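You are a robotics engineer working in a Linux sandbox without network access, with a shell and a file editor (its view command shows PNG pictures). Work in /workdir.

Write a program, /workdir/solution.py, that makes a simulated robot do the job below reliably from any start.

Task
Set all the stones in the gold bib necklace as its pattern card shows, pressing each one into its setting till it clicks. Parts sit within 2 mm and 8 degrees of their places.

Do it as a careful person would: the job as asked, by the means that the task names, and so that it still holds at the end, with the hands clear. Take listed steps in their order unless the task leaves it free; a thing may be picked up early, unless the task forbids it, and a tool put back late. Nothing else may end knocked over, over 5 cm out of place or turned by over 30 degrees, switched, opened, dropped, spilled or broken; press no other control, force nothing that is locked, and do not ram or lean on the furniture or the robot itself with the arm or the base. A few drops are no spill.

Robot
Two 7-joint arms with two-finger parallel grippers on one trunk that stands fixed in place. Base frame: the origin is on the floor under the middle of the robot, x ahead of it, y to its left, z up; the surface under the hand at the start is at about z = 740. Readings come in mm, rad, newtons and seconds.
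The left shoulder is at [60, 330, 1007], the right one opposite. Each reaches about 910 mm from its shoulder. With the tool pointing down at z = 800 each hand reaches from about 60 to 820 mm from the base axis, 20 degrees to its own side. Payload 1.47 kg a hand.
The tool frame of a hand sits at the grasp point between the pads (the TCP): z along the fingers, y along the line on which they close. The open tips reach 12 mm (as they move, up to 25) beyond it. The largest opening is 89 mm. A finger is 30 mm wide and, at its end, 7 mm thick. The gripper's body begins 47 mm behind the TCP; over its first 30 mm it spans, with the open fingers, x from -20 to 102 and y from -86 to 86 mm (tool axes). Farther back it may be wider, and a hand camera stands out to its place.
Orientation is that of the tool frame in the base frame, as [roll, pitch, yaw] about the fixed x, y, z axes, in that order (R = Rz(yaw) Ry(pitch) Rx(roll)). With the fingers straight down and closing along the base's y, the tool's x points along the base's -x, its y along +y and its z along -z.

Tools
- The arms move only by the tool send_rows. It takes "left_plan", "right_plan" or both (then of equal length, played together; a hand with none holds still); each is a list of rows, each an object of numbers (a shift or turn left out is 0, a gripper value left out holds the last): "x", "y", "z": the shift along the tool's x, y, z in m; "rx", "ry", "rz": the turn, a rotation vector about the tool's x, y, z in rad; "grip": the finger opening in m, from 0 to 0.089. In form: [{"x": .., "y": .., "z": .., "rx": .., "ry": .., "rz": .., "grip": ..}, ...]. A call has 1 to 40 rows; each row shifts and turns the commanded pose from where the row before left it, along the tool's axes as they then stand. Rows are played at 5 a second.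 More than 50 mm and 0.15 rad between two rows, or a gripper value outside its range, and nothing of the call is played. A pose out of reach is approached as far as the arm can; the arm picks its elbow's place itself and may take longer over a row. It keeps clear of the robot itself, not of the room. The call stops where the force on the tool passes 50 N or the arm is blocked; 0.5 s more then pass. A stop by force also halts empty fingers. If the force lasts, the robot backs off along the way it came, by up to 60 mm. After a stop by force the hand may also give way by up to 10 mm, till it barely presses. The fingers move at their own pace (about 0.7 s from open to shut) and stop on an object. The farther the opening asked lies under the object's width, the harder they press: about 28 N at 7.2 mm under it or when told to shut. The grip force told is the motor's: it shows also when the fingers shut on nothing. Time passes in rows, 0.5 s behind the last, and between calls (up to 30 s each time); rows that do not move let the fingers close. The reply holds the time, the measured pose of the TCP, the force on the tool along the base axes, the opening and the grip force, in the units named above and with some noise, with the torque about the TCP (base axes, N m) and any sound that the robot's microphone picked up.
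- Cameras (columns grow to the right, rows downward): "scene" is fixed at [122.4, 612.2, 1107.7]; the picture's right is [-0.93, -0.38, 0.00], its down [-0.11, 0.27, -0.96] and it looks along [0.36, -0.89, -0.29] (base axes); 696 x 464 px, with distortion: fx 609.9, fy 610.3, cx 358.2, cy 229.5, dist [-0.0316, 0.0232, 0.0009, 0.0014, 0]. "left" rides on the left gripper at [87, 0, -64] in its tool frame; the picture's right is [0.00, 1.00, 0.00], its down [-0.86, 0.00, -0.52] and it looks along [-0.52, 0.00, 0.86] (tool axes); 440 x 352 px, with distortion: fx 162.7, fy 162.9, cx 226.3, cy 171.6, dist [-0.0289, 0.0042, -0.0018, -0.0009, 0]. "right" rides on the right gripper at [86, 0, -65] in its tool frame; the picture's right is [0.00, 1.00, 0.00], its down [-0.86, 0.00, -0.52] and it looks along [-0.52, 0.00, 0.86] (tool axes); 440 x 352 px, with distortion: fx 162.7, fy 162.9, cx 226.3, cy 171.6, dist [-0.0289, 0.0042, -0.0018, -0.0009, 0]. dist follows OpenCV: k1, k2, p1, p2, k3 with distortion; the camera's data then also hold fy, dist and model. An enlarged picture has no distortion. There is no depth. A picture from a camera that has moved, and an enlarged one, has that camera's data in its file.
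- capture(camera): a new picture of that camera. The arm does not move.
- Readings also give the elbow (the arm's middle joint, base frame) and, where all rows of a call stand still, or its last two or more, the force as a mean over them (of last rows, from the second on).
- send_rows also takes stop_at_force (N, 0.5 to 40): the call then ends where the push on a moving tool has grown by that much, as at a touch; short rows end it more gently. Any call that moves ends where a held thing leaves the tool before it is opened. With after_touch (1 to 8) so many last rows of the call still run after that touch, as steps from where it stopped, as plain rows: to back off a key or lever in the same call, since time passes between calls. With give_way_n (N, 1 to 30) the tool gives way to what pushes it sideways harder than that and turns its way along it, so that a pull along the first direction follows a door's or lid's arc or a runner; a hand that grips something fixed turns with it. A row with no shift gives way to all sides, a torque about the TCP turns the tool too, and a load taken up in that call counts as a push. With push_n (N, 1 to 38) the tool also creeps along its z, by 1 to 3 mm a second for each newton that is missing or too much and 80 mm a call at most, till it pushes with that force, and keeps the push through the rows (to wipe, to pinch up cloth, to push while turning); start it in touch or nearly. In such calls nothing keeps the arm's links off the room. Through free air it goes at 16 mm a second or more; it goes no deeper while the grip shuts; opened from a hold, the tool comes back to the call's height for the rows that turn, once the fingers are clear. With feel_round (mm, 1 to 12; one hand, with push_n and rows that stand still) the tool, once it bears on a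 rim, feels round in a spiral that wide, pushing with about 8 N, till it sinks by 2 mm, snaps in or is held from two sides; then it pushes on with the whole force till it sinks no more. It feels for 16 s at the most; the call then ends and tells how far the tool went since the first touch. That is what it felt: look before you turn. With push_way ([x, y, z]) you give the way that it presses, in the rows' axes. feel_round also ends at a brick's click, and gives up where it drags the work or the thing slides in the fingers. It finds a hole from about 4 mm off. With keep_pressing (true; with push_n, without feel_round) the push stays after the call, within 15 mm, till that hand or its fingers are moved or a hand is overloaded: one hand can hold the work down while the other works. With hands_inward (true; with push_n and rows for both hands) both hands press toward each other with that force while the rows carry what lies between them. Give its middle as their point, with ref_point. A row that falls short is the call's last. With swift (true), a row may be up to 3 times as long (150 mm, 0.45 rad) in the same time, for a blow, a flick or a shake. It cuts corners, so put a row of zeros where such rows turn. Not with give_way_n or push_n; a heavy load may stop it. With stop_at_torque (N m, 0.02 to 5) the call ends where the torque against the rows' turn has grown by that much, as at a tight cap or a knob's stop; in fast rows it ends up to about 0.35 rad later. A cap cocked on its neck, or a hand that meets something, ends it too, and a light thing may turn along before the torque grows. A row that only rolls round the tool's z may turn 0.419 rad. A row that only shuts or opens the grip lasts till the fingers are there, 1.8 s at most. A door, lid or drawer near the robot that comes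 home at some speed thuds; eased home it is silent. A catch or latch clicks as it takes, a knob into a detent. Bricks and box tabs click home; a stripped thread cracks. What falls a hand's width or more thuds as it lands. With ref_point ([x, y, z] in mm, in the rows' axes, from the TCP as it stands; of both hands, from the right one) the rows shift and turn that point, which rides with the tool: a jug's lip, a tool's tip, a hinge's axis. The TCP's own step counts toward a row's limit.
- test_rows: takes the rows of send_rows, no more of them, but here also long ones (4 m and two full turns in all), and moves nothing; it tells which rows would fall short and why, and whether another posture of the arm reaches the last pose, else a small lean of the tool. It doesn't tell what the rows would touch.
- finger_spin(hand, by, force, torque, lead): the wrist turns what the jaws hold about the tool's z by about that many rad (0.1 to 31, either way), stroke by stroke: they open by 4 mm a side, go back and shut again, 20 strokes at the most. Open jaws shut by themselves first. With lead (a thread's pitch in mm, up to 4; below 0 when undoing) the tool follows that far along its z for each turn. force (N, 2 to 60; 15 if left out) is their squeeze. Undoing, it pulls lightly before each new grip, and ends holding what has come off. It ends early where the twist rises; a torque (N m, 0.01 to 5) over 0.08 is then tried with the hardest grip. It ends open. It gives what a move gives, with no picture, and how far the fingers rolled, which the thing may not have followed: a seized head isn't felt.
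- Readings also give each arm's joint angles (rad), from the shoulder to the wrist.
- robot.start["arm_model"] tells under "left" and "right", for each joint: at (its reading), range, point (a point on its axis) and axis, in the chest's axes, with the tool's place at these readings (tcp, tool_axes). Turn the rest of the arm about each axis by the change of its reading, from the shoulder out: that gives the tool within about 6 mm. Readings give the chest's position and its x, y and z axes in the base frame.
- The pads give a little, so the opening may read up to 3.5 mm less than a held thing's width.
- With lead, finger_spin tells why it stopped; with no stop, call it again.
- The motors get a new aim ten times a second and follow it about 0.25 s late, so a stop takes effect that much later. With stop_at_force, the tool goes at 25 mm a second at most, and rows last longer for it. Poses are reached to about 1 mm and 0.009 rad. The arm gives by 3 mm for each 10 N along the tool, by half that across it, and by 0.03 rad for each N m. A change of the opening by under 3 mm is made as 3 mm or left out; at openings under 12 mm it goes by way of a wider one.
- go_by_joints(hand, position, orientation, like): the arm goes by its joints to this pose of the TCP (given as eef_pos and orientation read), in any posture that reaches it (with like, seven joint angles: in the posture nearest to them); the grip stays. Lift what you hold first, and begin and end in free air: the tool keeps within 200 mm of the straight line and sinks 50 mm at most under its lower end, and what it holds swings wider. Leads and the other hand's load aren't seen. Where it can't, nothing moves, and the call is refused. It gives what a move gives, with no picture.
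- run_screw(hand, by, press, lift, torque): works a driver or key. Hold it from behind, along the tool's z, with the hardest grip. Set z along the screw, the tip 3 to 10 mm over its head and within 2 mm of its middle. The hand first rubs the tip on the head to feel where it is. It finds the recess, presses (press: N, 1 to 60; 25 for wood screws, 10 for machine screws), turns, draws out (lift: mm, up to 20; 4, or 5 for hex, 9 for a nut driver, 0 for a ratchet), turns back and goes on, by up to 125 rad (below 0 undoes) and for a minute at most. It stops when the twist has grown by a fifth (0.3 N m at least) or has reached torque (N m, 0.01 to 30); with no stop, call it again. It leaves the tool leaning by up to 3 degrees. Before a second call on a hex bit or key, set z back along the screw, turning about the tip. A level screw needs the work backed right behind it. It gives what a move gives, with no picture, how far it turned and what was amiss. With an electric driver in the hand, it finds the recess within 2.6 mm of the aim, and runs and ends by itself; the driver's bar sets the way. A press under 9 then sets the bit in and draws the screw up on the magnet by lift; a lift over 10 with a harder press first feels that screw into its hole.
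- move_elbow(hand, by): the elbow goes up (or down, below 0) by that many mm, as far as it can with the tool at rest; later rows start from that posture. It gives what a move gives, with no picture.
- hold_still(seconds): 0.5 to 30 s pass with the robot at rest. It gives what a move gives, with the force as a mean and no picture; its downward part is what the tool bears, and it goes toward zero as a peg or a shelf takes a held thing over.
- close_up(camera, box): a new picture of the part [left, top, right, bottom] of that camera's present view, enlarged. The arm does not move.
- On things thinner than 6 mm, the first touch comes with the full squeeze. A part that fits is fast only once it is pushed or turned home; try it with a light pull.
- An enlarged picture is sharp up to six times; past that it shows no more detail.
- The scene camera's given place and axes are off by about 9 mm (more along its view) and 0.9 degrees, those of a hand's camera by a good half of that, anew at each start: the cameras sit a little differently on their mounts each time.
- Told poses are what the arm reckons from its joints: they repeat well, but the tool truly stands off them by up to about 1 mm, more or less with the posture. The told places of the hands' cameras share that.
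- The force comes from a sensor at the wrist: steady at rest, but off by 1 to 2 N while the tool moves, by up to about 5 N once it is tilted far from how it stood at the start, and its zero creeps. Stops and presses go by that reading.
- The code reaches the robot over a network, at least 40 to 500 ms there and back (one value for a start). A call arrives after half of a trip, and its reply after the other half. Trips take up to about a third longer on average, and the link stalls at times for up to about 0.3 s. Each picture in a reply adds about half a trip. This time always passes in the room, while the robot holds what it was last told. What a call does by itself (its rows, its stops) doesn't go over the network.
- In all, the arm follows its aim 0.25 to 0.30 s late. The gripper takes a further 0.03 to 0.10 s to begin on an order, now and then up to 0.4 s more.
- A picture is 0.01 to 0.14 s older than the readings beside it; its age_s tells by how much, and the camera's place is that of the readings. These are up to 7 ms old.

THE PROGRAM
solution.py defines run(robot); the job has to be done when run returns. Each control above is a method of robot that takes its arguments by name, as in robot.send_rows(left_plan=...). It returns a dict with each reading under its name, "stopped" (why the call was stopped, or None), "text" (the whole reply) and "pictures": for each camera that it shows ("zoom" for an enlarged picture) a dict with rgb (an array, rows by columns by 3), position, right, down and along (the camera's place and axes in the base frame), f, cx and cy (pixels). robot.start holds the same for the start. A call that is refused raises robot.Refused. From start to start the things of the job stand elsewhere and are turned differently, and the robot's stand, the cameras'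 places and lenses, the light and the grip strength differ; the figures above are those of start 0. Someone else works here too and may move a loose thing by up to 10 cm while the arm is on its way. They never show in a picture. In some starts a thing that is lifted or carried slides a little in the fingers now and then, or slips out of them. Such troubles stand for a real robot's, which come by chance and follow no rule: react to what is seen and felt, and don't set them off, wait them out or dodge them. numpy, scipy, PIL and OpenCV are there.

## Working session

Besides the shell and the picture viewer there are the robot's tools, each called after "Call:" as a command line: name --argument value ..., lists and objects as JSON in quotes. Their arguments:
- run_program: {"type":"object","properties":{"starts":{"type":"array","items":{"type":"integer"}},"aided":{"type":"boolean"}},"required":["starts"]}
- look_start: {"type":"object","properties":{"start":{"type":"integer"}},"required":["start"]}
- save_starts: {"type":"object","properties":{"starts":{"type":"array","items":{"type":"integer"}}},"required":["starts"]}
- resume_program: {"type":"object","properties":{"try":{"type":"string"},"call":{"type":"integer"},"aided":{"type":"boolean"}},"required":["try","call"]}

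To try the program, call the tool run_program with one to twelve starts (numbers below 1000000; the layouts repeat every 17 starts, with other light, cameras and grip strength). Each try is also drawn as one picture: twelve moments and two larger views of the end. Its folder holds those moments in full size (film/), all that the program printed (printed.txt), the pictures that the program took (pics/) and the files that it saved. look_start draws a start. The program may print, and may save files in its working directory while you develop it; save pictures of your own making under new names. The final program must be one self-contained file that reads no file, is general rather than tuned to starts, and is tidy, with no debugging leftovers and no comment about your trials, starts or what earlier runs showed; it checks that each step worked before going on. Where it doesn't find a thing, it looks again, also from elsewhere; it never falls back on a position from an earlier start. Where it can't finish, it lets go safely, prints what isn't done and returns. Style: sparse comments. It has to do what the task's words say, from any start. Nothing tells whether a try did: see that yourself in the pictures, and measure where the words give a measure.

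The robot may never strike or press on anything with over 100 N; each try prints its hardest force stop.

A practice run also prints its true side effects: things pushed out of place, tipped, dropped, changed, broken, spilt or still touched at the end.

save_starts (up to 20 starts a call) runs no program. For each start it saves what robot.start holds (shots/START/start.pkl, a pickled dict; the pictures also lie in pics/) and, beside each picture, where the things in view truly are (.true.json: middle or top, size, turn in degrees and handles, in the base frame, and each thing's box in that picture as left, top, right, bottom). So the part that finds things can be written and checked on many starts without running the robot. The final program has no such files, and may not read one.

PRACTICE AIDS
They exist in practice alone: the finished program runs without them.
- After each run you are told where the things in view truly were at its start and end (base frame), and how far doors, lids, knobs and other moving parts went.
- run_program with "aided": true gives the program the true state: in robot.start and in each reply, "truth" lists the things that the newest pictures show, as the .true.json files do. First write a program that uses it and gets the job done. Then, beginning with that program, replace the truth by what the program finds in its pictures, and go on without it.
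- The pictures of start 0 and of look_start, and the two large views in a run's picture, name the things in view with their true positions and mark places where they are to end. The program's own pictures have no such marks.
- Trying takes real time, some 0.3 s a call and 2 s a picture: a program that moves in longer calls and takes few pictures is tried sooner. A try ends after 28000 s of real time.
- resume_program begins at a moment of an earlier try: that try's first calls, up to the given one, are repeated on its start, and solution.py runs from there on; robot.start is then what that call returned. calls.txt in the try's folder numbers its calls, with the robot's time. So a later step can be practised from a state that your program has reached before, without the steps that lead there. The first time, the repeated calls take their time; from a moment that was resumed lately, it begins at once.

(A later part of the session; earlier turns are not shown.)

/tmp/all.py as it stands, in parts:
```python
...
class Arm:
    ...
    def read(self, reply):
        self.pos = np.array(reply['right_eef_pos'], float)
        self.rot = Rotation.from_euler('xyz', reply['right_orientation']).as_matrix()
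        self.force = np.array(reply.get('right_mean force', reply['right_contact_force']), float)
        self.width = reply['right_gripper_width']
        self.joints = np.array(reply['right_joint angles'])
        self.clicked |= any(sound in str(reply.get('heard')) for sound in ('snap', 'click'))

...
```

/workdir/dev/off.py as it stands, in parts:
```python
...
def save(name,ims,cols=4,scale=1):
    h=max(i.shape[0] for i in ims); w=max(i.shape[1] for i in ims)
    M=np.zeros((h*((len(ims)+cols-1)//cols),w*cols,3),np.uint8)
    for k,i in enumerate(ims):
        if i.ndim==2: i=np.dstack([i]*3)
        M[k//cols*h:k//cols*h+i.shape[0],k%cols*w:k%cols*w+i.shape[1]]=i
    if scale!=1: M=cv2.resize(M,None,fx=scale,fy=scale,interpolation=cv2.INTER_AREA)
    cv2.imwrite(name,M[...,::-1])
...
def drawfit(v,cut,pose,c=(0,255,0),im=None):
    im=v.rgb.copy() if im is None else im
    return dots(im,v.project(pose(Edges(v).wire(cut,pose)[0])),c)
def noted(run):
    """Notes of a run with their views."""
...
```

Call:
run_program --starts '[32,50,34,45,46,47,37,41]'

```text
start 32: the program ran to its end; ended at 766 s after 584 calls; force stops 0; side effects: swift peg tipped; swift peg tipped; swift peg tipped; swift peg tipped; swift handle tipped; stone white b on the floor; picture: runs/011_start32/film.png
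truly, at the start (base frame, mm): teardrop stone middle [351.0, -347.0, 750.0], turned -96.0 degrees; square stone middle [439.0, -5.0, 750.0], turned -91.0 degrees; hexagon stone middle [296.0, -392.0, 750.0], turned -96.0 degrees; oval stone middle [340.0, 48.0, 750.0], turned -91.0 degrees; oval stone middle [396.0, -402.0, 750.0], turned -96.0 degrees; round stone middle [389.0, -4.0, 750.0], turned -91.0 degrees; round stone middle [451.0, -358.0, 750.0], turned -96.0 degrees; round stone middle [302.0, -342.0, 750.0], turned -96.0 degrees; round stone middle [490.0, 44.0, 750.0], turned -91.0 degrees; square stone middle [440.0, 45.0, 750.0], turned -91.0 degrees; square stone middle [346.0, -397.0, 750.0], turned -96.0 degrees; round stone middle [401.0, -353.0, 750.0], turned -96.0 degrees; round stone middle [339.0, -2.0, 750.0], turned -91.0 degrees; yarn peg middle [450.0, 135.0, 801.0], turned -90.0 degrees; yarn peg middle [498.0, 135.0, 801.0], turned -90.0 degrees; yarn peg middle [402.0, 135.0, 801.0], turned -90.0 degrees
truly, at the end (base frame, mm): teardrop stone middle [362.0, -169.0, 769.0], turned -96.0 degrees; square stone middle [401.0, -172.0, 769.0], turned -95.0 degrees; hexagon stone middle [435.0, -175.0, 769.0], turned -95.0 degrees; oval stone middle [411.0, -135.0, 769.0], turned -95.0 degrees; oval stone middle [405.0, -210.0, 769.0], turned -95.0 degrees; round stone middle [444.0, -144.0, 769.0], turned -94.0 degrees; round stone middle [439.0, -207.0, 769.0], turned -95.0 degrees; round stone middle [432.0, -103.0, 769.0], turned -93.0 degrees; round stone middle [420.0, -245.0, 769.0], turned -95.0 degrees; square stone middle [465.0, -118.0, 769.0], turned -94.0 degrees; square stone middle [455.0, -236.0, 769.0], turned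 -94.0 degrees; round stone middle [494.0, -103.0, 769.0], turned -94.0 degrees; round stone middle [28.0, -477.0, 8.0], turned -134.0 degrees; yarn peg middle [413.0, -168.0, 971.0], turned -58.0 degrees; bib necklace middle [463.0, -177.0, 763.0], turned -95.0 degrees; yarn peg middle [396.0, -60.0, 765.0], turned -161.0 degrees
Not set: the small round stone at [-29. -77.] on the bib
calls 585 clock 765.8 elbow y -347.0 -167.9 cpu 122

start 50: the program ran to its end; ended at 2112 s after 1254 calls; force stops 0; side effects: swift peg tipped; swift peg tipped; swift peg tipped; swift peg tipped; swift handle tipped; swift rack was pushed out of place; picture: runs/011_start50/film.png
truly, at the start (base frame, mm): teardrop stone middle [587.0, -432.0, 750.0], turned -90.0 degrees; square stone middle [711.0, -44.0, 750.0], turned -92.0 degrees; hexagon stone middle [536.0, -482.0, 750.0], turned -90.0 degrees; oval stone middle [613.0, 10.0, 750.0], turned -92.0 degrees; oval stone middle [636.0, -482.0, 750.0], turned -90.0 degrees; round stone middle [661.0, -42.0, 750.0], turned -92.0 degrees; round stone middle [687.0, -432.0, 750.0], turned -90.0 degrees; round stone middle [537.0, -432.0, 750.0], turned -90.0 degrees; round stone middle [763.0, 5.0, 750.0], turned -92.0 degrees; square stone middle [713.0, 6.0, 750.0], turned -92.0 degrees; square stone middle [586.0, -482.0, 750.0], turned -90.0 degrees; round stone middle [637.0, -432.0, 750.0], turned -90.0 degrees; round stone middle [611.0, -40.0, 750.0], turned -92.0 degrees; winding handle middle [604.0, 85.0, 778.0], turned -90.0 degrees; yarn peg middle [652.0, 85.0, 801.0], turned -90.0 degrees; yarn peg middle [700.0, 85.0, 801.0], turned -90.0 degrees
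truly, at the end (base frame, mm): teardrop stone middle [793.0, -268.0, 766.0], turned -29.0 degrees; square stone middle [651.0, -230.0, 769.0], turned -86.0 degrees; hexagon stone middle [685.0, -228.0, 769.0], turned -86.0 degrees; oval stone middle [655.0, -192.0, 769.0], turned -86.0 degrees; oval stone middle [659.0, -267.0, 769.0], turned -87.0 degrees; round stone middle [681.0, -65.0, 750.0], turned -93.0 degrees; round stone middle [693.0, -259.0, 769.0], turned -87.0 degrees; round stone middle [680.0, -300.0, 769.0], turned -87.0 degrees; round stone middle [775.0, -45.0, 750.0], turned -85.0 degrees; square stone middle [740.0, -57.0, 750.0], turned -64.0 degrees; square stone middle [713.0, -285.0, 769.0], turned -87.0 degrees; round stone middle [742.0, -301.0, 769.0], turned -91.0 degrees; round stone middle [733.0, -148.0, 769.0], turned -86.0 degrees; bib necklace middle [713.0, -226.0, 763.0], turned -86.0 degrees; yarn peg middle [694.0, -87.0, 754.0], turned 71.0 degrees; yarn peg middle [759.0, -95.0, 760.0], turned -121.0 degrees
Not set: the teardrop stone at [-155.    0.] on the bib
Not set: the small square stone at [-57.  59.] on the bib
Not set: the big round stone at [-75.  32.] on the bib
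Not set: the small round stone at [-91.  71.] on the bib
calls 1255 clock 2111.8 elbow y -371.9 -151.1 cpu 1024

start 34: the program ran to its end; ended at 898 s after 572 calls; force stops 0; side effects: swift foot was pushed out of place; swift rack was pushed out of place; picture: runs/011_start34/film.png
truly, at the start (base frame, mm): teardrop stone middle [418.0, -363.0, 750.0], turned -98.0 degrees; square stone middle [405.0, -5.0, 750.0], turned -88.0 degrees; hexagon stone middle [361.0, -405.0, 750.0], turned -98.0 degrees; oval stone middle [303.0, 41.0, 750.0], turned -88.0 degrees; oval stone middle [460.0, -420.0, 750.0], turned -98.0 degrees; round stone middle [355.0, -7.0, 750.0], turned -88.0 degrees; round stone middle [517.0, -378.0, 750.0], turned -98.0 degrees; round stone middle [368.0, -356.0, 750.0], turned -98.0 degrees; round stone middle [453.0, 47.0, 750.0], turned -88.0 degrees; square stone middle [403.0, 45.0, 750.0], turned -88.0 degrees; square stone middle [411.0, -413.0, 750.0], turned -98.0 degrees; round stone middle [467.0, -370.0, 750.0], turned -98.0 degrees; round stone middle [305.0, -9.0, 750.0], turned -88.0 degrees; yarn peg middle [450.0, 135.0, 801.0], turned -90.0 degrees; yarn peg middle [498.0, 135.0, 801.0], turned -90.0 degrees; yarn peg middle [402.0, 135.0, 801.0], turned -90.0 degrees
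truly, at the end (base frame, mm): teardrop stone middle [642.0, -329.0, 748.0], turned 129.0 degrees; square stone middle [405.0, -176.0, 769.0], turned -88.0 degrees; hexagon stone middle [439.0, -175.0, 769.0], turned -88.0 degrees; oval stone middle [412.0, -214.0, 769.0], turned -89.0 degrees; oval stone middle [410.0, -138.0, 769.0], turned -88.0 degrees; round stone middle [444.0, -143.0, 769.0], turned -89.0 degrees; round stone middle [446.0, -207.0, 769.0], turned -88.0 degrees; round stone middle [427.0, -104.0, 769.0], turned -87.0 degrees; round stone middle [431.0, -247.0, 769.0], turned -88.0 degrees; square stone middle [462.0, -116.0, 769.0], turned -88.0 degrees; square stone middle [465.0, -234.0, 769.0], turned -90.0 degrees; round stone middle [494.0, -250.0, 769.0], turned -88.0 degrees; round stone middle [489.0, -97.0, 769.0], turned -94.0 degrees; bib necklace middle [467.0, -175.0, 763.0], turned -88.0 degrees; stone tray middle [380.0, 20.0, 744.0], turned -88.0 degrees; stone tray middle [440.0, -392.0, 744.0], turned -99.0 degrees
Not set: the teardrop stone at [-155.    0.] on the bib
calls 573 clock 898.2 elbow y -350.1 -165.9 cpu 269

start 45: the program ran to its end; ended at 1398 s after 761 calls; force stops 0; side effects: swift rack was pushed out of place; picture: runs/011_start45/film.png
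truly, at the start (base frame, mm): teardrop stone middle [636.0, -362.0, 750.0], turned -95.0 degrees; square stone middle [568.0, -4.0, 750.0], turned -89.0 degrees; hexagon stone middle [581.0, -407.0, 750.0], turned -95.0 degrees; oval stone middle [467.0, 45.0, 750.0], turned -89.0 degrees; oval stone middle [681.0, -416.0, 750.0], turned -95.0 degrees; round stone middle [518.0, -4.0, 750.0], turned -89.0 degrees; round stone middle [735.0, -371.0, 750.0], turned -95.0 degrees; round stone middle [586.0, -357.0, 750.0], turned -95.0 degrees; round stone middle [617.0, 47.0, 750.0], turned -89.0 degrees; square stone middle [567.0, 46.0, 750.0], turned -89.0 degrees; square stone middle [631.0, -412.0, 750.0], turned -95.0 degrees; round stone middle [686.0, -366.0, 750.0], turned -95.0 degrees; round stone middle [468.0, -5.0, 750.0], turned -89.0 degrees; yarn peg middle [552.0, 135.0, 801.0], turned -90.0 degrees; winding handle middle [504.0, 135.0, 778.0], turned -90.0 degrees; yarn peg middle [600.0, 135.0, 801.0], turned -90.0 degrees
truly, at the end (base frame, mm): teardrop stone middle [712.0, -294.0, 753.0], turned -125.0 degrees; square stone middle [553.0, -170.0, 769.0], turned -95.0 degrees; hexagon stone middle [587.0, -173.0, 769.0], turned -95.0 degrees; oval stone middle [562.0, -133.0, 769.0], turned -95.0 degrees; oval stone middle [556.0, -208.0, 769.0], turned -95.0 degrees; round stone middle [590.0, -205.0, 769.0], turned -96.0 degrees; round stone middle [596.0, -141.0, 769.0], turned -95.0 degrees; round stone middle [571.0, -243.0, 769.0], turned -96.0 degrees; round stone middle [583.0, -101.0, 769.0], turned -93.0 degrees; square stone middle [617.0, -116.0, 769.0], turned -93.0 degrees; square stone middle [607.0, -234.0, 769.0],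 turned -95.0 degrees; round stone middle [632.0, -254.0, 769.0], turned -95.0 degrees; round stone middle [647.0, -100.0, 771.0], turned -98.0 degrees; bib necklace middle [615.0, -175.0, 763.0], turned -95.0 degrees; stone tray middle [545.0, 15.0, 744.0], turned -87.0 degrees; stone tray middle [661.0, -390.0, 744.0], turned -95.0 degrees
Not set: the teardrop stone at [-155.    0.] on the bib
Not set: the small round stone at [-29.  77.] on the bib
calls 762 clock 1398.2 elbow y -361.0 -120.8 cpu 399

start 46: the program ran to its end; ended at 3337 s after 1675 calls; force stops 0; side effects: swift peg tipped; swift peg tipped; swift peg tipped; swift peg tipped; swift handle tipped; swift peg on the floor; picture: runs/011_start46/film.png
truly, at the start (base frame, mm): teardrop stone middle [595.0, -340.0, 750.0], turned -98.0 degrees; square stone middle [666.0, -9.0, 750.0], turned -96.0 degrees; hexagon stone middle [539.0, -383.0, 750.0], turned -98.0 degrees; oval stone middle [571.0, 51.0, 750.0], turned -96.0 degrees; oval stone middle [638.0, -397.0, 750.0], turned -98.0 degrees; round stone middle [616.0, -4.0, 750.0], turned -96.0 degrees; round stone middle [695.0, -354.0, 750.0], turned -98.0 degrees; round stone middle [546.0, -333.0, 750.0], turned -98.0 degrees; round stone middle [720.0, 36.0, 750.0], turned -96.0 degrees; square stone middle [671.0, 41.0, 750.0], turned -96.0 degrees; square stone middle [589.0, -390.0, 750.0], turned -98.0 degrees; round stone middle [645.0, -347.0, 750.0], turned -98.0 degrees; round stone middle [566.0, 1.0, 750.0], turned -96.0 degrees; winding handle middle [554.0, 135.0, 778.0], turned -90.0 degrees; yarn peg middle [602.0, 135.0, 801.0], turned -90.0 degrees; yarn peg middle [650.0, 135.0, 801.0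], turned -90.0 degrees
truly, at the end (base frame, mm): teardrop stone middle [693.0, -178.0, 766.0], turned 73.0 degrees; square stone middle [604.0, -169.0, 769.0], turned -94.0 degrees; hexagon stone middle [638.0, -172.0, 769.0], turned -92.0 degrees; oval stone middle [608.0, -208.0, 769.0], turned -93.0 degrees; oval stone middle [613.0, -132.0, 769.0], turned -94.0 degrees; round stone middle [751.0, -55.0, 746.0], turned 102.0 degrees; round stone middle [685.0, -201.0, 770.0], turned 167.0 degrees; round stone middle [624.0, -242.0, 769.0], turned -94.0 degrees; round stone middle [692.0, -174.0, 778.0], turned -97.0 degrees; square stone middle [667.0, -114.0, 769.0], turned -94.0 degrees; square stone middle [840.0, 0.0, 746.0], turned 170.0 degrees; round stone middle [686.0, -252.0, 769.0], turned -94.0 degrees; round stone middle [697.0, -58.0, 748.0], turned 178.0 degrees; bib necklace middle [666.0, -174.0, 763.0], turned -94.0 degrees; yarn peg middle [710.0, -175.0, 768.0], turned -145.0 degrees; peg block middle [561.0, -27.0, 763.0], turned 168.0 degrees
Not set: the teardrop stone at [-155.    0.] on the bib
Not set: the small square stone at [-57. -59.] on the bib
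Not set: the big round stone at [-75.  32.] on the bib
Not set: the big round stone at [-75. -32.] on the bib
Not set: the small round stone at [-91.  71.] on the bib
Not set: the small round stone at [-29.  77.] on the bib
calls 1676 clock 3336.7 elbow y -342.1 -121.0 cpu 1691

start 47: the program ran to its end; ended at 2954 s after 1464 calls; force stops 0; side effects: swift rack was pushed out of place; swift foot was pushed out of place; picture: runs/011_start47/film.png
truly, at the start (base frame, mm): teardrop stone middle [516.0, -432.0, 750.0], turned -90.0 degrees; square stone middle [593.0, -56.0, 750.0], turned -82.0 degrees; hexagon stone middle [466.0, -481.0, 750.0], turned -90.0 degrees; oval stone middle [487.0, -21.0, 750.0], turned -82.0 degrees; oval stone middle [566.0, -482.0, 750.0], turned -90.0 degrees; round stone middle [543.0, -63.0, 750.0], turned -82.0 degrees; round stone middle [616.0, -432.0, 750.0], turned -90.0 degrees; round stone middle [466.0, -431.0, 750.0], turned -90.0 degrees; round stone middle [635.0, 0.0, 750.0], turned -82.0 degrees; square stone middle [586.0, -7.0, 750.0], turned -82.0 degrees; square stone middle [516.0, -482.0, 750.0], turned -90.0 degrees; round stone middle [566.0, -432.0, 750.0], turned -90.0 degrees; round stone middle [494.0, -70.0, 750.0], turned -82.0 degrees; yarn peg middle [552.0, 85.0, 801.0], turned -90.0 degrees; yarn peg middle [600.0, 85.0, 801.0], turned -90.0 degrees; winding handle middle [504.0, 85.0, 778.0], turned -90.0 degrees
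truly, at the end (base frame, mm): teardrop stone middle [697.0, -189.0, 766.0], turned 4.0 degrees; square stone middle [552.0, -157.0, 776.0], turned -93.0 degrees; hexagon stone middle [586.0, -158.0, 775.0], turned -93.0 degrees; oval stone middle [561.0, -119.0, 777.0], turned -92.0 degrees; oval stone middle [557.0, -195.0, 774.0], turned -94.0 degrees; round stone middle [591.0, -191.0, 773.0], turned -93.0 degrees; round stone middle [610.0, -271.0, 770.0], turned -5.0 degrees; round stone middle [669.0, -171.0, 768.0], turned -150.0 degrees; round stone middle [573.0, -228.0, 772.0], turned -146.0 degrees; square stone middle [665.0, -217.0, 768.0], turned -122.0 degrees; square stone middle [608.0, 12.0, 750.0], turned -157.0 degrees; round stone middle [672.0, -251.0, 766.0], turned 89.0 degrees; round stone middle [643.0, -84.0, 776.0], turned -88.0 degrees; bib necklace middle [614.0, -159.0, 768.0], turned -93.0 degrees; stone tray middle [566.0, -34.0, 744.0], turned -82.0 degrees; stone tray middle [542.0, -457.0, 744.0], turned -90.0 degrees
Not set: the teardrop stone at [-155.    0.] on the bib
Not set: the small square stone at [-57.  59.] on the bib
Not set: the small square stone at [-57. -59.] on the bib
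Not set: the big round stone at [-75.  32.] on the bib
Not set: the small round stone at [-91.  71.] on the bib
Not set: the small round stone at [-91. -71.] on the bib
Not set: the small round stone at [-29. -77.] on the bib
calls 1465 clock 2953.8 elbow y -421.2 -149.0 cpu 1421

start 37: the program ran to its end; ended at 793 s after 482 calls; force stops 0; side effects: none; picture: runs/011_start37/film.png
truly, at the start (base frame, mm): teardrop stone middle [511.0, -434.0, 750.0], turned -92.0 degrees; square stone middle [524.0, -100.0, 750.0], turned -84.0 degrees; hexagon stone middle [460.0, -482.0, 750.0], turned -92.0 degrees; oval stone middle [420.0, -60.0, 750.0], turned -84.0 degrees; oval stone middle [559.0, -486.0, 750.0], turned -92.0 degrees; round stone middle [474.0, -105.0, 750.0], turned -84.0 degrees; round stone middle [611.0, -438.0, 750.0], turned -92.0 degrees; round stone middle [462.0, -432.0, 750.0], turned -92.0 degrees; round stone middle [569.0, -45.0, 750.0], turned -84.0 degrees; square stone middle [519.0, -50.0, 750.0], turned -84.0 degrees; square stone middle [510.0, -484.0, 750.0], turned -92.0 degrees; round stone middle [561.0, -436.0, 750.0], turned -92.0 degrees; round stone middle [425.0, -110.0, 750.0], turned -84.0 degrees; yarn peg middle [502.0, 35.0, 801.0], turned -90.0 degrees; yarn peg middle [550.0, 35.0, 801.0], turned -90.0 degrees; winding handle middle [454.0, 35.0, 778.0], turned -90.0 degrees
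truly, at the end (base frame, mm): teardrop stone middle [462.0, -269.0, 769.0], turned -94.0 degrees; square stone middle [501.0, -271.0, 769.0], turned -94.0 degrees; hexagon stone middle [535.0, -274.0, 769.0], turned -94.0 degrees; oval stone middle [510.0, -234.0, 769.0], turned -94.0 degrees; oval stone middle [505.0, -309.0, 769.0], turned -95.0 degrees; round stone middle [544.0, -242.0, 769.0], turned -71.0 degrees; round stone middle [539.0, -306.0, 769.0], turned -94.0 degrees; round stone middle [531.0, -202.0, 769.0], turned -94.0 degrees; round stone middle [521.0, -344.0, 769.0], turned -94.0 degrees; square stone middle [564.0, -217.0, 769.0], turned -92.0 degrees; square stone middle [556.0, -334.0, 769.0], turned -92.0 degrees; round stone middle [582.0, -354.0, 769.0], turned -118.0 degrees; round stone middle [593.0, -201.0, 769.0], turned -60.0 degrees; bib necklace middle [563.0, -276.0, 763.0], turned -94.0 degrees; stone tray middle [499.0, -76.0, 744.0], turned -84.0 degrees; stone tray middle [539.0, -460.0, 744.0], turned -92.0 degrees
All stones are set.
calls 483 clock 792.5 elbow y -369.9 -189.9 cpu 120

start 41: the program ran to its end; ended at 906 s after 545 calls; force stops 0; side effects: none; picture: runs/011_start41/film.png
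truly, at the start (base frame, mm): teardrop stone middle [571.0, -442.0, 750.0], turned -88.0 degrees; square stone middle [627.0, -106.0, 750.0], turned -92.0 degrees; hexagon stone middle [523.0, -494.0, 750.0], turned -88.0 degrees; oval stone middle [529.0, -52.0, 750.0], turned -92.0 degrees; oval stone middle [623.0, -491.0, 750.0], turned -88.0 degrees; round stone middle [577.0, -104.0, 750.0], turned -92.0 degrees; round stone middle [671.0, -439.0, 750.0], turned -88.0 degrees; round stone middle [521.0, -444.0, 750.0], turned -88.0 degrees; round stone middle [679.0, -58.0, 750.0], turned -92.0 degrees; square stone middle [629.0, -56.0, 750.0], turned -92.0 degrees; square stone middle [573.0, -492.0, 750.0], turned -88.0 degrees; round stone middle [621.0, -441.0, 750.0], turned -88.0 degrees; round stone middle [527.0, -102.0, 750.0], turned -92.0 degrees; yarn peg middle [602.0, 35.0, 801.0], turned -90.0 degrees; winding handle middle [554.0, 35.0, 778.0], turned -90.0 degrees; yarn peg middle [650.0, 35.0, 801.0], turned -90.0 degrees
truly, at the end (base frame, mm): teardrop stone middle [562.0, -281.0, 769.0], turned -86.0 degrees; square stone middle [601.0, -278.0, 769.0], turned -86.0 degrees; hexagon stone middle [635.0, -276.0, 769.0], turned -86.0 degrees; oval stone middle [610.0, -316.0, 769.0], turned -87.0 degrees; oval stone middle [605.0, -240.0, 769.0], turned -84.0 degrees; round stone middle [644.0, -308.0, 769.0], turned -86.0 degrees; round stone middle [640.0, -244.0, 769.0], turned -174.0 degrees; round stone middle [621.0, -205.0, 769.0], turned -85.0 degrees; round stone middle [631.0, -348.0, 769.0], turned -86.0 degrees; square stone middle [656.0, -215.0, 769.0], turned -86.0 degrees; square stone middle [664.0, -333.0, 769.0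], turned -89.0 degrees; round stone middle [693.0, -349.0, 769.0], turned -86.0 degrees; round stone middle [682.0, -196.0, 769.0], turned -86.0 degrees; bib necklace middle [663.0, -274.0, 763.0], turned -86.0 degrees; stone tray middle [600.0, -467.0, 744.0], turned -88.0 degrees; stone tray middle [605.0, -80.0, 744.0], turned -92.0 degrees
All stones are set.
calls 546 clock 905.6 elbow y -382.0 -189.0 cpu 153
```

```bash
cd /workdir; for s in 34 45 32; do echo "=== $s"; grep -v -e '  load' -e swivel -e track -e 'HEARD snap' runs/011_start$s/notes.txt | sed 's/np.float64//g' | awk '/pressed 3/{f=1} f' | head -34 | cut -c1-190; done
```

```text
=== 34
[153 230s] pressed 3 True
[156 235s] inspect 4 0.547 [-0.03 -2.1   0.  ] -0.232 0.074
[159 240s] floor -1.925
[161 242s] picked [ 81.67 -10.  ] [-0.27 -0.28  0.28] -0.250 [ 8.75  0.21 27.71]
[164 249s] lowered [ 0.22 -0.52 -0.01] False True
[167 253s] inspect 4 0.131 [-16.28   4.94  -0.  ] -95.695 0.055
[178 257s] survey 9 {6: ([411.0, -411.0, 744.0], (0.48)), 12: ([468.0, -369.0, 744.0], (0.4)), 10: ([453.0, 49.0, 744.0], (0.4)), 5: ([403.0, 47.0, 744.0], (0.43)), 8: ([355.0, -5.0, 744.0],
[179 284s] HEARD thud
[183 289s] inspect 4 0.140 [6.08 2.2  0.  ] 91.289 0.025
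[194 294s] survey 9 {6: ([411.0, -411.0, 744.0], (0.5)), 12: ([468.0, -369.0, 744.0], (0.41)), 5: ([403.0, 47.0, 744.0], (0.44)), 10: ([453.0, 49.0, 744.0], (0.39)), 8: ([355.0, -5.0, 744.0]
[196 326s] inspect 4 0.127 [ 5.01 -4.1   0.  ] 133.485 0.026
[206 330s] survey 9 {6: ([411.0, -411.0, 744.0], (0.48)), 12: ([468.0, -369.0, 744.0], (0.4)), 10: ([454.0, 49.0, 744.0], (0.41)), 5: ([404.0, 47.0, 744.0], (0.43)), 8: ([356.0, -5.0, 744.0]
[208 361s] inspect 4 0.143 [-15.3   15.04   0.  ] 26.892 0.573
[218 367s] survey 9 {6: ([411.0, -411.0, 744.0], (0.47)), 12: ([468.0, -370.0, 744.0], (0.4)), 5: ([404.0, 47.0, 744.0], (0.43)), 10: ([454.0, 49.0, 744.0], (0.38)), 8: ([356.0, -5.0, 744.0]
[228 391s] survey 9 {6: ([411.0, -411.0, 744.0], (0.5)), 10: ([369.0, -354.0, 744.0], (0.43)), 12: ([468.0, -370.0, 744.0], (0.4)), 5: ([404.0, 47.0, 744.0], (0.43)), 8: ([517.0, -377.0, 744
[231 418s] inspect 4 0.139 [-1.51 -6.14  0.  ] -60.033 0.377
[241 421s] survey 9 {6: ([411.0, -411.0, 744.0], (0.48)), 5: ([403.0, 47.0, 744.0], (0.44)), 12: ([468.0, -370.0, 744.0], (0.4)), 10: ([369.0, -355.0, 744.0], (0.4)), 8: ([355.0, -5.0, 744.0
[251 444s] survey 9 {6: ([411.0, -412.0, 744.0], (0.5)), 10: ([369.0, -355.0, 744.0], (0.42)), 5: ([403.0, 47.0, 744.0], (0.44)), 12: ([468.0, -370.0, 744.0], (0.4)), 8: ([517.0, -377.0, 744
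[262 468s] survey 9 {6: ([411.0, -412.0, 744.0], (0.5)), 10: ([454.0, 49.0, 744.0], (0.43)), 5: ([404.0, 48.0, 744.0], (0.44)), 12: ([468.0, -370.0, 744.0], (0.4)), 9: ([369.0, -355.0, 744.0
[264 502s] inspect 5 0.573 [-0.91 -1.01  0.  ] -0.173 0.324
[267 507s] floor -1.130
[269 509s] picked [-87.64 -15.  ] [-0.15  0.03  0.07] 0.000 [ 8.86 -0.19 28.06]
[275 519s] lowered [ 0.23 -0.88 -0.2 ] False True
[278 523s] inspect 5 0.528 [-1.07 -1.81 -0.  ] 0.105 0.354
[281 527s] picked [2.3 0. ] [0.44 0.03 0.  ] 0.000 [-0.47 -0.09 28.  ]
[284 529s] in hand 0.497 [ 0.34  0.03 -0.  ] 0.198 0.543 0.925 0.460
[288 534s] lowered [-0.2   0.29 -0.5 ] True True
[291 536s] inspect 5 0.516 [-0.29  0.33 -0.  ] -0.143 0.382
[296 544s] pressed 5 True
[299 550s] inspect 6 0.545 [-0.37 -2.14  0.  ] -0.492 0.245
[302 554s] floor -1.097
[304 556s] picked [ 81.28 -25.  ] [ 0.67  0.11 -0.1 ] 0.000 [ 9.62 -0.61 28.84]
[307 563s] lowered [ 0.49 -0.09 -0.01] False True
[310 568s] inspect 6 0.531 [-0.49  1.48 -0.  ] -0.012 0.282
=== 45
[153 286s] pressed 3 True
[158 294s] inspect 4 0.557 [-0.76 -0.56  0.  ] -0.661 0.106
[161 300s] floor -1.125
[163 303s] picked [ 85.1 -10. ] [ 0.32  0.58 -0.12] -0.050 [ 7.83 -0.16 27.46]
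[166 310s] lowered [ 0.36 -0.08  0.  ] False True
[169 314s] inspect 4 0.250 [-16.3    2.58  -0.  ] -82.739 0.074
[181 320s] survey 9 {6: ([568.0, 47.0, 744.0], (0.45)), 5: ([635.0, -412.0, 744.0], (0.47)), 10: ([589.0, -357.0, 744.0], (0.41)), 8: ([739.0, -370.0, 744.0], (0.41)), 12: ([689.0, -366.0, 7
[182 355s] HEARD thud
[185 358s] inspect 4 0.172 [-11.83  -7.55   0.  ] 81.291 0.048
[198 366s] survey 9 {6: ([568.0, 47.0, 744.0], (0.45)), 5: ([635.0, -412.0, 744.0], (0.45)), 12: ([689.0, -366.0, 744.0], (0.4)), 8: ([739.0, -371.0, 744.0], (0.42)), 10: ([618.0, 48.0, 744.
[202 404s] inspect 4 0.111 [ 2.2  -8.92  0.  ] 109.884 0.633
[214 411s] survey 9 {6: ([635.0, -412.0, 744.0], (0.46)), 5: ([568.0, 47.0, 744.0], (0.44)), 12: ([689.0, -366.0, 744.0], (0.39)), 8: ([739.0, -370.0, 744.0], (0.41)), 10: ([589.0, -357.0, 7
[218 449s] inspect 4 0.155 [-5.83 -9.19  0.  ] -134.583 0.932
[229 456s] survey 9 {6: ([568.0, 47.0, 744.0], (0.45)), 5: ([635.0, -412.0, 744.0], (0.46)), 8: ([739.0, -370.0, 744.0], (0.42)), 12: ([689.0, -366.0, 744.0], (0.38)), 10: ([618.0, 49.0, 744
[231 490s] inspect 4 0.137 [ 3.21 21.93  0.  ] -134.028 0.482
[233 495s] STOP send_rows stopped in row 7 (right hand): the held thing left the tool; the commanded pose is now the measured one
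[242 495s] survey 9 {9: ([618.0, 47.0, 744.0], (0.39)), 6: ([568.0, 45.0, 744.0], (0.39)), 8: ([521.0, -8.0, 744.0], (0.3)), 5: ([727.0, 208.0, 744.0], (0.32)), 7: ([554.0, 137.0, 744.0], (0
[246 542s] inspect 4 0.000 [0. 0. 0.] 82.664 0.895
[259 552s] survey 9 {6: ([635.0, -412.0, 744.0], (0.46)), 5: ([568.0, 43.0, 744.0], (0.43)), 12: ([689.0, -367.0, 744.0], (0.4)), 8: ([521.0, -9.0, 744.0], (0.4)), 10: ([589.0, -358.0, 744.0
[266 590s] inspect 4 0.164 [ -0.53 -12.67   0.  ] 55.877 0.921
[274 606s] inspect 5 0.598 [0.05 1.46 0.  ] -0.003 0.320
[277 611s] floor -0.630
[279 614s] picked [-86.65 -15.  ] [ 0.14 -0.36  0.47] 0.000 [ 8.6  -0.04 28.55]
[282 621s] lowered [ 0.46  0.07 -0.1 ] False True
[285 626s] inspect 5 0.528 [-0.71 -0.77 -0.  ] -0.467 0.282
[288 631s] picked [3.07 0.  ] [ 0.22 -0.15 -0.4 ] 0.000 [-0.21 -0.26 27.6 ]
[291 633s] in hand 0.512 [ 0.06  0.54 -0.  ] 0.624 0.554 0.702 0.835
[293 638s] lowered [-0.09 -0.46 -0.3 ] True True
[296 640s] inspect 5 0.524 [ 0.22 -0.26 -0.  ] -1.909 0.389
[303 654s] pressed 5 True
[308 663s] inspect 6 0.554 [-1.91  0.22  0.  ] -1.324 0.232
[311 669s] floor -0.823
[313 672s] picked [ 85.03 -20.  ] [ 0.68 -0.58  0.38] 0.000 [ 9.94 -0.77 28.63]
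[316 679s] lowered [ 0.66 -0.08 -0.2 ] False True
=== 32
[148 227s] pressed 3 True
[154 236s] inspect 4 0.538 [-0.28  0.41  0.  ] 0.573 0.023
[157 241s] floor -1.825
[159 243s] picked [ 84.63 -10.  ] [-0.6   0.39 -0.32] -0.050 [ 8.02  0.53 27.23]
[163 251s] lowered [-0.06  0.41 -0.11] False True
[166 255s] inspect 4 0.505 [-0.53  1.31 -0.  ] -0.391 0.018
[169 259s] picked [-5.67  0.  ] [ 0.07 -0.06 -0.3 ] 0.000 [ 0.01 -0.01 27.7 ]
[172 261s] in hand 0.429 [-0.11  0.57  0.  ] 0.196 0.437 -0.286 0.508
[174 265s] lowered [ 0.09  0.27 -0.6 ] True True
[177 267s] inspect 4 0.529 [ 0.26  0.32 -0.  ] -0.013 0.071
[183 277s] pressed 4 True
[186 282s] inspect 5 0.571 [1.46 1.95 0.  ] 0.297 0.236
[189 288s] floor -1.430
[191 289s] picked [-91.02 -15.  ] [-0.25 -0.64 -0.23] -0.100 [ 8.19 -0.29 27.93]
[194 296s] lowered [-0.39 -0.51 -0.1 ] False True
[197 300s] inspect 5 0.520 [-1.47 -2.11 -0.  ] 1.046 0.256
[200 304s] picked [-0.15  0.  ] [ 0.19 -0.62 -0.2 ] -0.100 [-0.06 -0.61 27.8 ]
[203 306s] in hand 0.547 [ 0.64  0.64 -0.  ] 0.430 0.563 0.424 0.537
[206 310s] lowered [-0.02 -0.08 -0.2 ] True True
[209 313s] inspect 5 0.518 [ 0.    0.13 -0.  ] -1.120 0.274
[212 317s] pressed 5 True
[216 324s] inspect 6 0.524 [-0.63  0.94  0.  ] 0.729 0.157
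[219 329s] floor -1.123
[221 331s] picked [ 84.48 -20.  ] [-0.53 -0.58  0.18] -0.100 [ 9.92  0.52 28.42]
[224 338s] lowered [-0.03 -0.21  0.  ] False True
[227 342s] inspect 6 0.541 [-1.03  0.35 -0.  ] 0.250 0.181
[230 346s] picked [-5.27  0.  ] [-0.07 -0.66 -0.4 ] -0.100 [ 0.06 -0.65 27.6 ]
[233 348s] in hand 0.534 [0.37 0.55 0.  ] -0.409 0.544 0.281 0.638
[237 353s] lowered [-0.4  -0.09 -0.5 ] True True
[240 356s] inspect 6 0.563 [-0.27 -0.17 -0.  ] 0.213 0.184
[245 364s] pressed 6 True
[248 368s] inspect 7 0.535 [0.82 1.22 0.  ] 0.836 0.132
[251 373s] floor -3.000
[253 375s] picked [-12.32   0.  ] [ 0.21 -0.35  0.1 ] -0.235 [-0.34 -0.46 28.1 ]
```

```bash
cd /workdir; for s in 32 50 34 45 46 47 37 41; do echo "=== $s"; grep -e STOP -e HEARD runs/011_start$s/notes.txt | grep -v 'HEARD snap$' | head -8 | cut -c1-200; done
```

```text
=== 32
[384 552s] HEARD thud
[488 682s] HEARD thud
[498 691s] HEARD thud, thud
=== 50
[184 292s] HEARD thud
[234 408s] HEARD thud
=== 34
[179 284s] HEARD thud
=== 45
[182 355s] HEARD thud
[233 495s] STOP send_rows stopped in row 7 (right hand): the held thing left the tool; the commanded pose is now the measured one
=== 46
[182 337s] HEARD thud
[317 575s] HEARD thud
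[328 608s] HEARD thud, thud, thud
[594 1138s] HEARD thud, thud, thud, thud
[888 1772s] HEARD thud
=== 47
[191 399s] HEARD thud
=== 37
[176 313s] HEARD thud
=== 41
[180 312s] HEARD thud
```

```bash
cd /workdir; for s in 50 46 47 37 41; do echo "=== $s"; grep -v -e '  load' -e swivel -e track -e 'HEARD snap' runs/011_start$s/notes.txt | sed 's/np.float64//g' | awk '/pressed 3/{f=1} f' | head -11 | cut -c1-130; done; cat > /tmp/a.py <<'E'
exec(open('dev/off.py').read())
ims=[]
for s in (34,45,50,46,47,37):
    L,V=noted(f'runs/011_start{s}')
    W=[v for v in V if v.a[0]=='inspect' and v.a[1]==4]
    ims+=[drawfit(v,v.cut,v.fit) for v in W[1:3]]
save('/tmp/m.png',ims,4,.8)
E
python3 /tmp/a.py
```

```text
=== 50
[159 240s] pressed 3 True
[162 245s] inspect 4 0.553 [ 0.8 -1.4  0. ] -0.245 0.080
[165 250s] floor -1.225
[167 253s] picked [ 89.82 -10.  ] [ 2.01 -1.05 -0.02] -0.050 [ 9.41 -1.94 27.29]
[170 259s] lowered [ 1.66 -1.32  0.19] False True
[173 263s] inspect 4 0.241 [-17.66  -0.08  -0.  ] -79.786 0.059
[183 266s] survey 9 {6: ([587.0, -482.0, 744.0], (0.47)), 8: ([662.0, -42.0, 744.0], (0.4)), 10: ([551.0, -459.0, 744.0], (0.41)),
[184 292s] HEARD thud
[189 298s] inspect 4 0.092 [-3.1   0.07  0.  ] -60.730 0.617
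[202 307s] survey 9 {6: ([714.0, 7.0, 744.0], (0.43)), 8: ([662.0, -42.0, 744.0], (0.41)), 10: ([551.0, -459.0, 744.0], (0.41)), 9
[208 339s] inspect 4 0.188 [-5.13  2.62  0.  ] -14.770 0.094
=== 46
[157 275s] pressed 3 True
[160 280s] inspect 4 0.529 [ 1.35 -2.59  0.  ] -0.242 0.064
[163 286s] floor -2.025
[165 288s] picked [ 81.82 -10.  ] [-0.3  -0.35 -0.72] 0.050 [ 8.6   0.28 26.73]
[168 295s] lowered [-0.13 -0.33  0.19] False True
[171 299s] inspect 4 0.221 [-16.84   2.85  -0.  ] -86.887 0.068
[181 302s] survey 9 {6: ([588.0, -388.0, 744.0], (0.5)), 12: ([644.0, -346.0, 744.0], (0.42)), 5: ([673.0, 43.0, 744.0], (0.44)), 
[182 337s] HEARD thud
[188 344s] inspect 4 0.171 [-7.06  2.56  0.  ] -81.910 0.008
[197 354s] survey 4 {6: ([587.0, -388.0, 744.0], (0.5)), 12: ([644.0, -346.0, 744.0], (0.4)), 5: ([673.0, 43.0, 744.0], (0.44)), 1
[199 376s] inspect 4 0.395 [-1.5   0.38  0.  ] -1.118 0.262
=== 47
[166 333s] pressed 3 True
[169 339s] inspect 4 0.501 [-0.94  0.14  0.  ] -0.286 0.038
[172 345s] floor -1.625
[174 348s] picked [ 90.12 -10.  ] [ 0.45 -0.23 -0.42] -0.250 [ 8.57 -0.56 27.02]
[177 356s] lowered [0.42 0.29 0.1 ] False True
[180 360s] inspect 4 0.167 [-11.    -0.71  -0.  ] -83.617 0.181
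[190 364s] survey 9 {6: ([586.0, -7.0, 744.0], (0.45)), 5: ([517.0, -483.0, 744.0], (0.48)), 8: ([544.0, -64.0, 744.0], (0.41)), 1
[191 399s] HEARD thud
[192 399s] inspect 4 0.113 [ -3.45 -20.18   0.  ] 26.722 0.887
[202 406s] survey 9 {6: ([586.0, -7.0, 744.0], (0.45)), 5: ([517.0, -483.0, 744.0], (0.49)), 10: ([635.0, 0.0, 744.0], (0.43)), 8:
[204 436s] inspect 4 0.136 [-0.45  1.29  0.  ] 78.854 0.064
=== 37
[151 254s] pressed 3 True
[154 259s] inspect 4 0.568 [ 0.37 -0.5   0.  ] -0.331 0.026
[157 264s] floor -1.825
[159 267s] picked [ 87.71 -10.  ] [-0.35  0.28 -0.62] -0.050 [ 8.11  0.38 26.9 ]
[162 273s] lowered [-0.01  0.53  0.01] False True
[165 277s] inspect 4 0.182 [-12.32   2.08  -0.  ] -83.779 0.210
[175 280s] survey 9 {6: ([510.0, -485.0, 744.0], (0.49)), 8: ([612.0, -439.0, 744.0], (0.4)), 10: ([570.0, -45.0, 744.0], (0.41)),
[176 313s] HEARD thud
[177 313s] inspect 4 0.168 [ 1.66 -5.02  0.  ] 78.191 0.033
[182 317s] survey 4 {6: ([510.0, -484.0, 744.0], (0.5)), 10: ([570.0, -45.0, 744.0], (0.42)), 5: ([520.0, -50.0, 744.0], (0.4)), 4
[184 341s] inspect 4 0.554 [ 0.53 -0.6   0.  ] 0.349 0.038
=== 41
[155 254s] pressed 3 True
[158 259s] inspect 4 0.559 [ 0.81 -1.86  0.  ] -0.158 0.030
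[161 264s] floor -1.925
[163 267s] picked [ 91.37 -10.  ] [ 0.5  -0.31 -0.82] -0.150 [ 8.52 -0.5  26.64]
[166 274s] lowered [ 0.71 -0.47  0.19] False True
[169 278s] inspect 4 0.179 [-11.24   2.75  -0.  ] -80.190 0.206
[179 281s] survey 9 {12: ([621.0, -440.0, 744.0], (0.42)), 6: ([572.0, -491.0, 744.0], (0.46)), 8: ([579.0, -103.0, 744.0], (0.4))
[180 312s] HEARD thud
[184 317s] inspect 4 0.144 [-13.03  -2.18   0.  ] -55.680 0.898
[193 326s] survey 4 {12: ([621.0, -440.0, 744.0], (0.42)), 6: ([572.0, -491.0, 744.0], (0.46)), 8: ([579.0, -103.0, 744.0], (0.4))
[195 345s] inspect 4 0.487 [-0.14 -0.72  0.  ] 0.649 0.032
```

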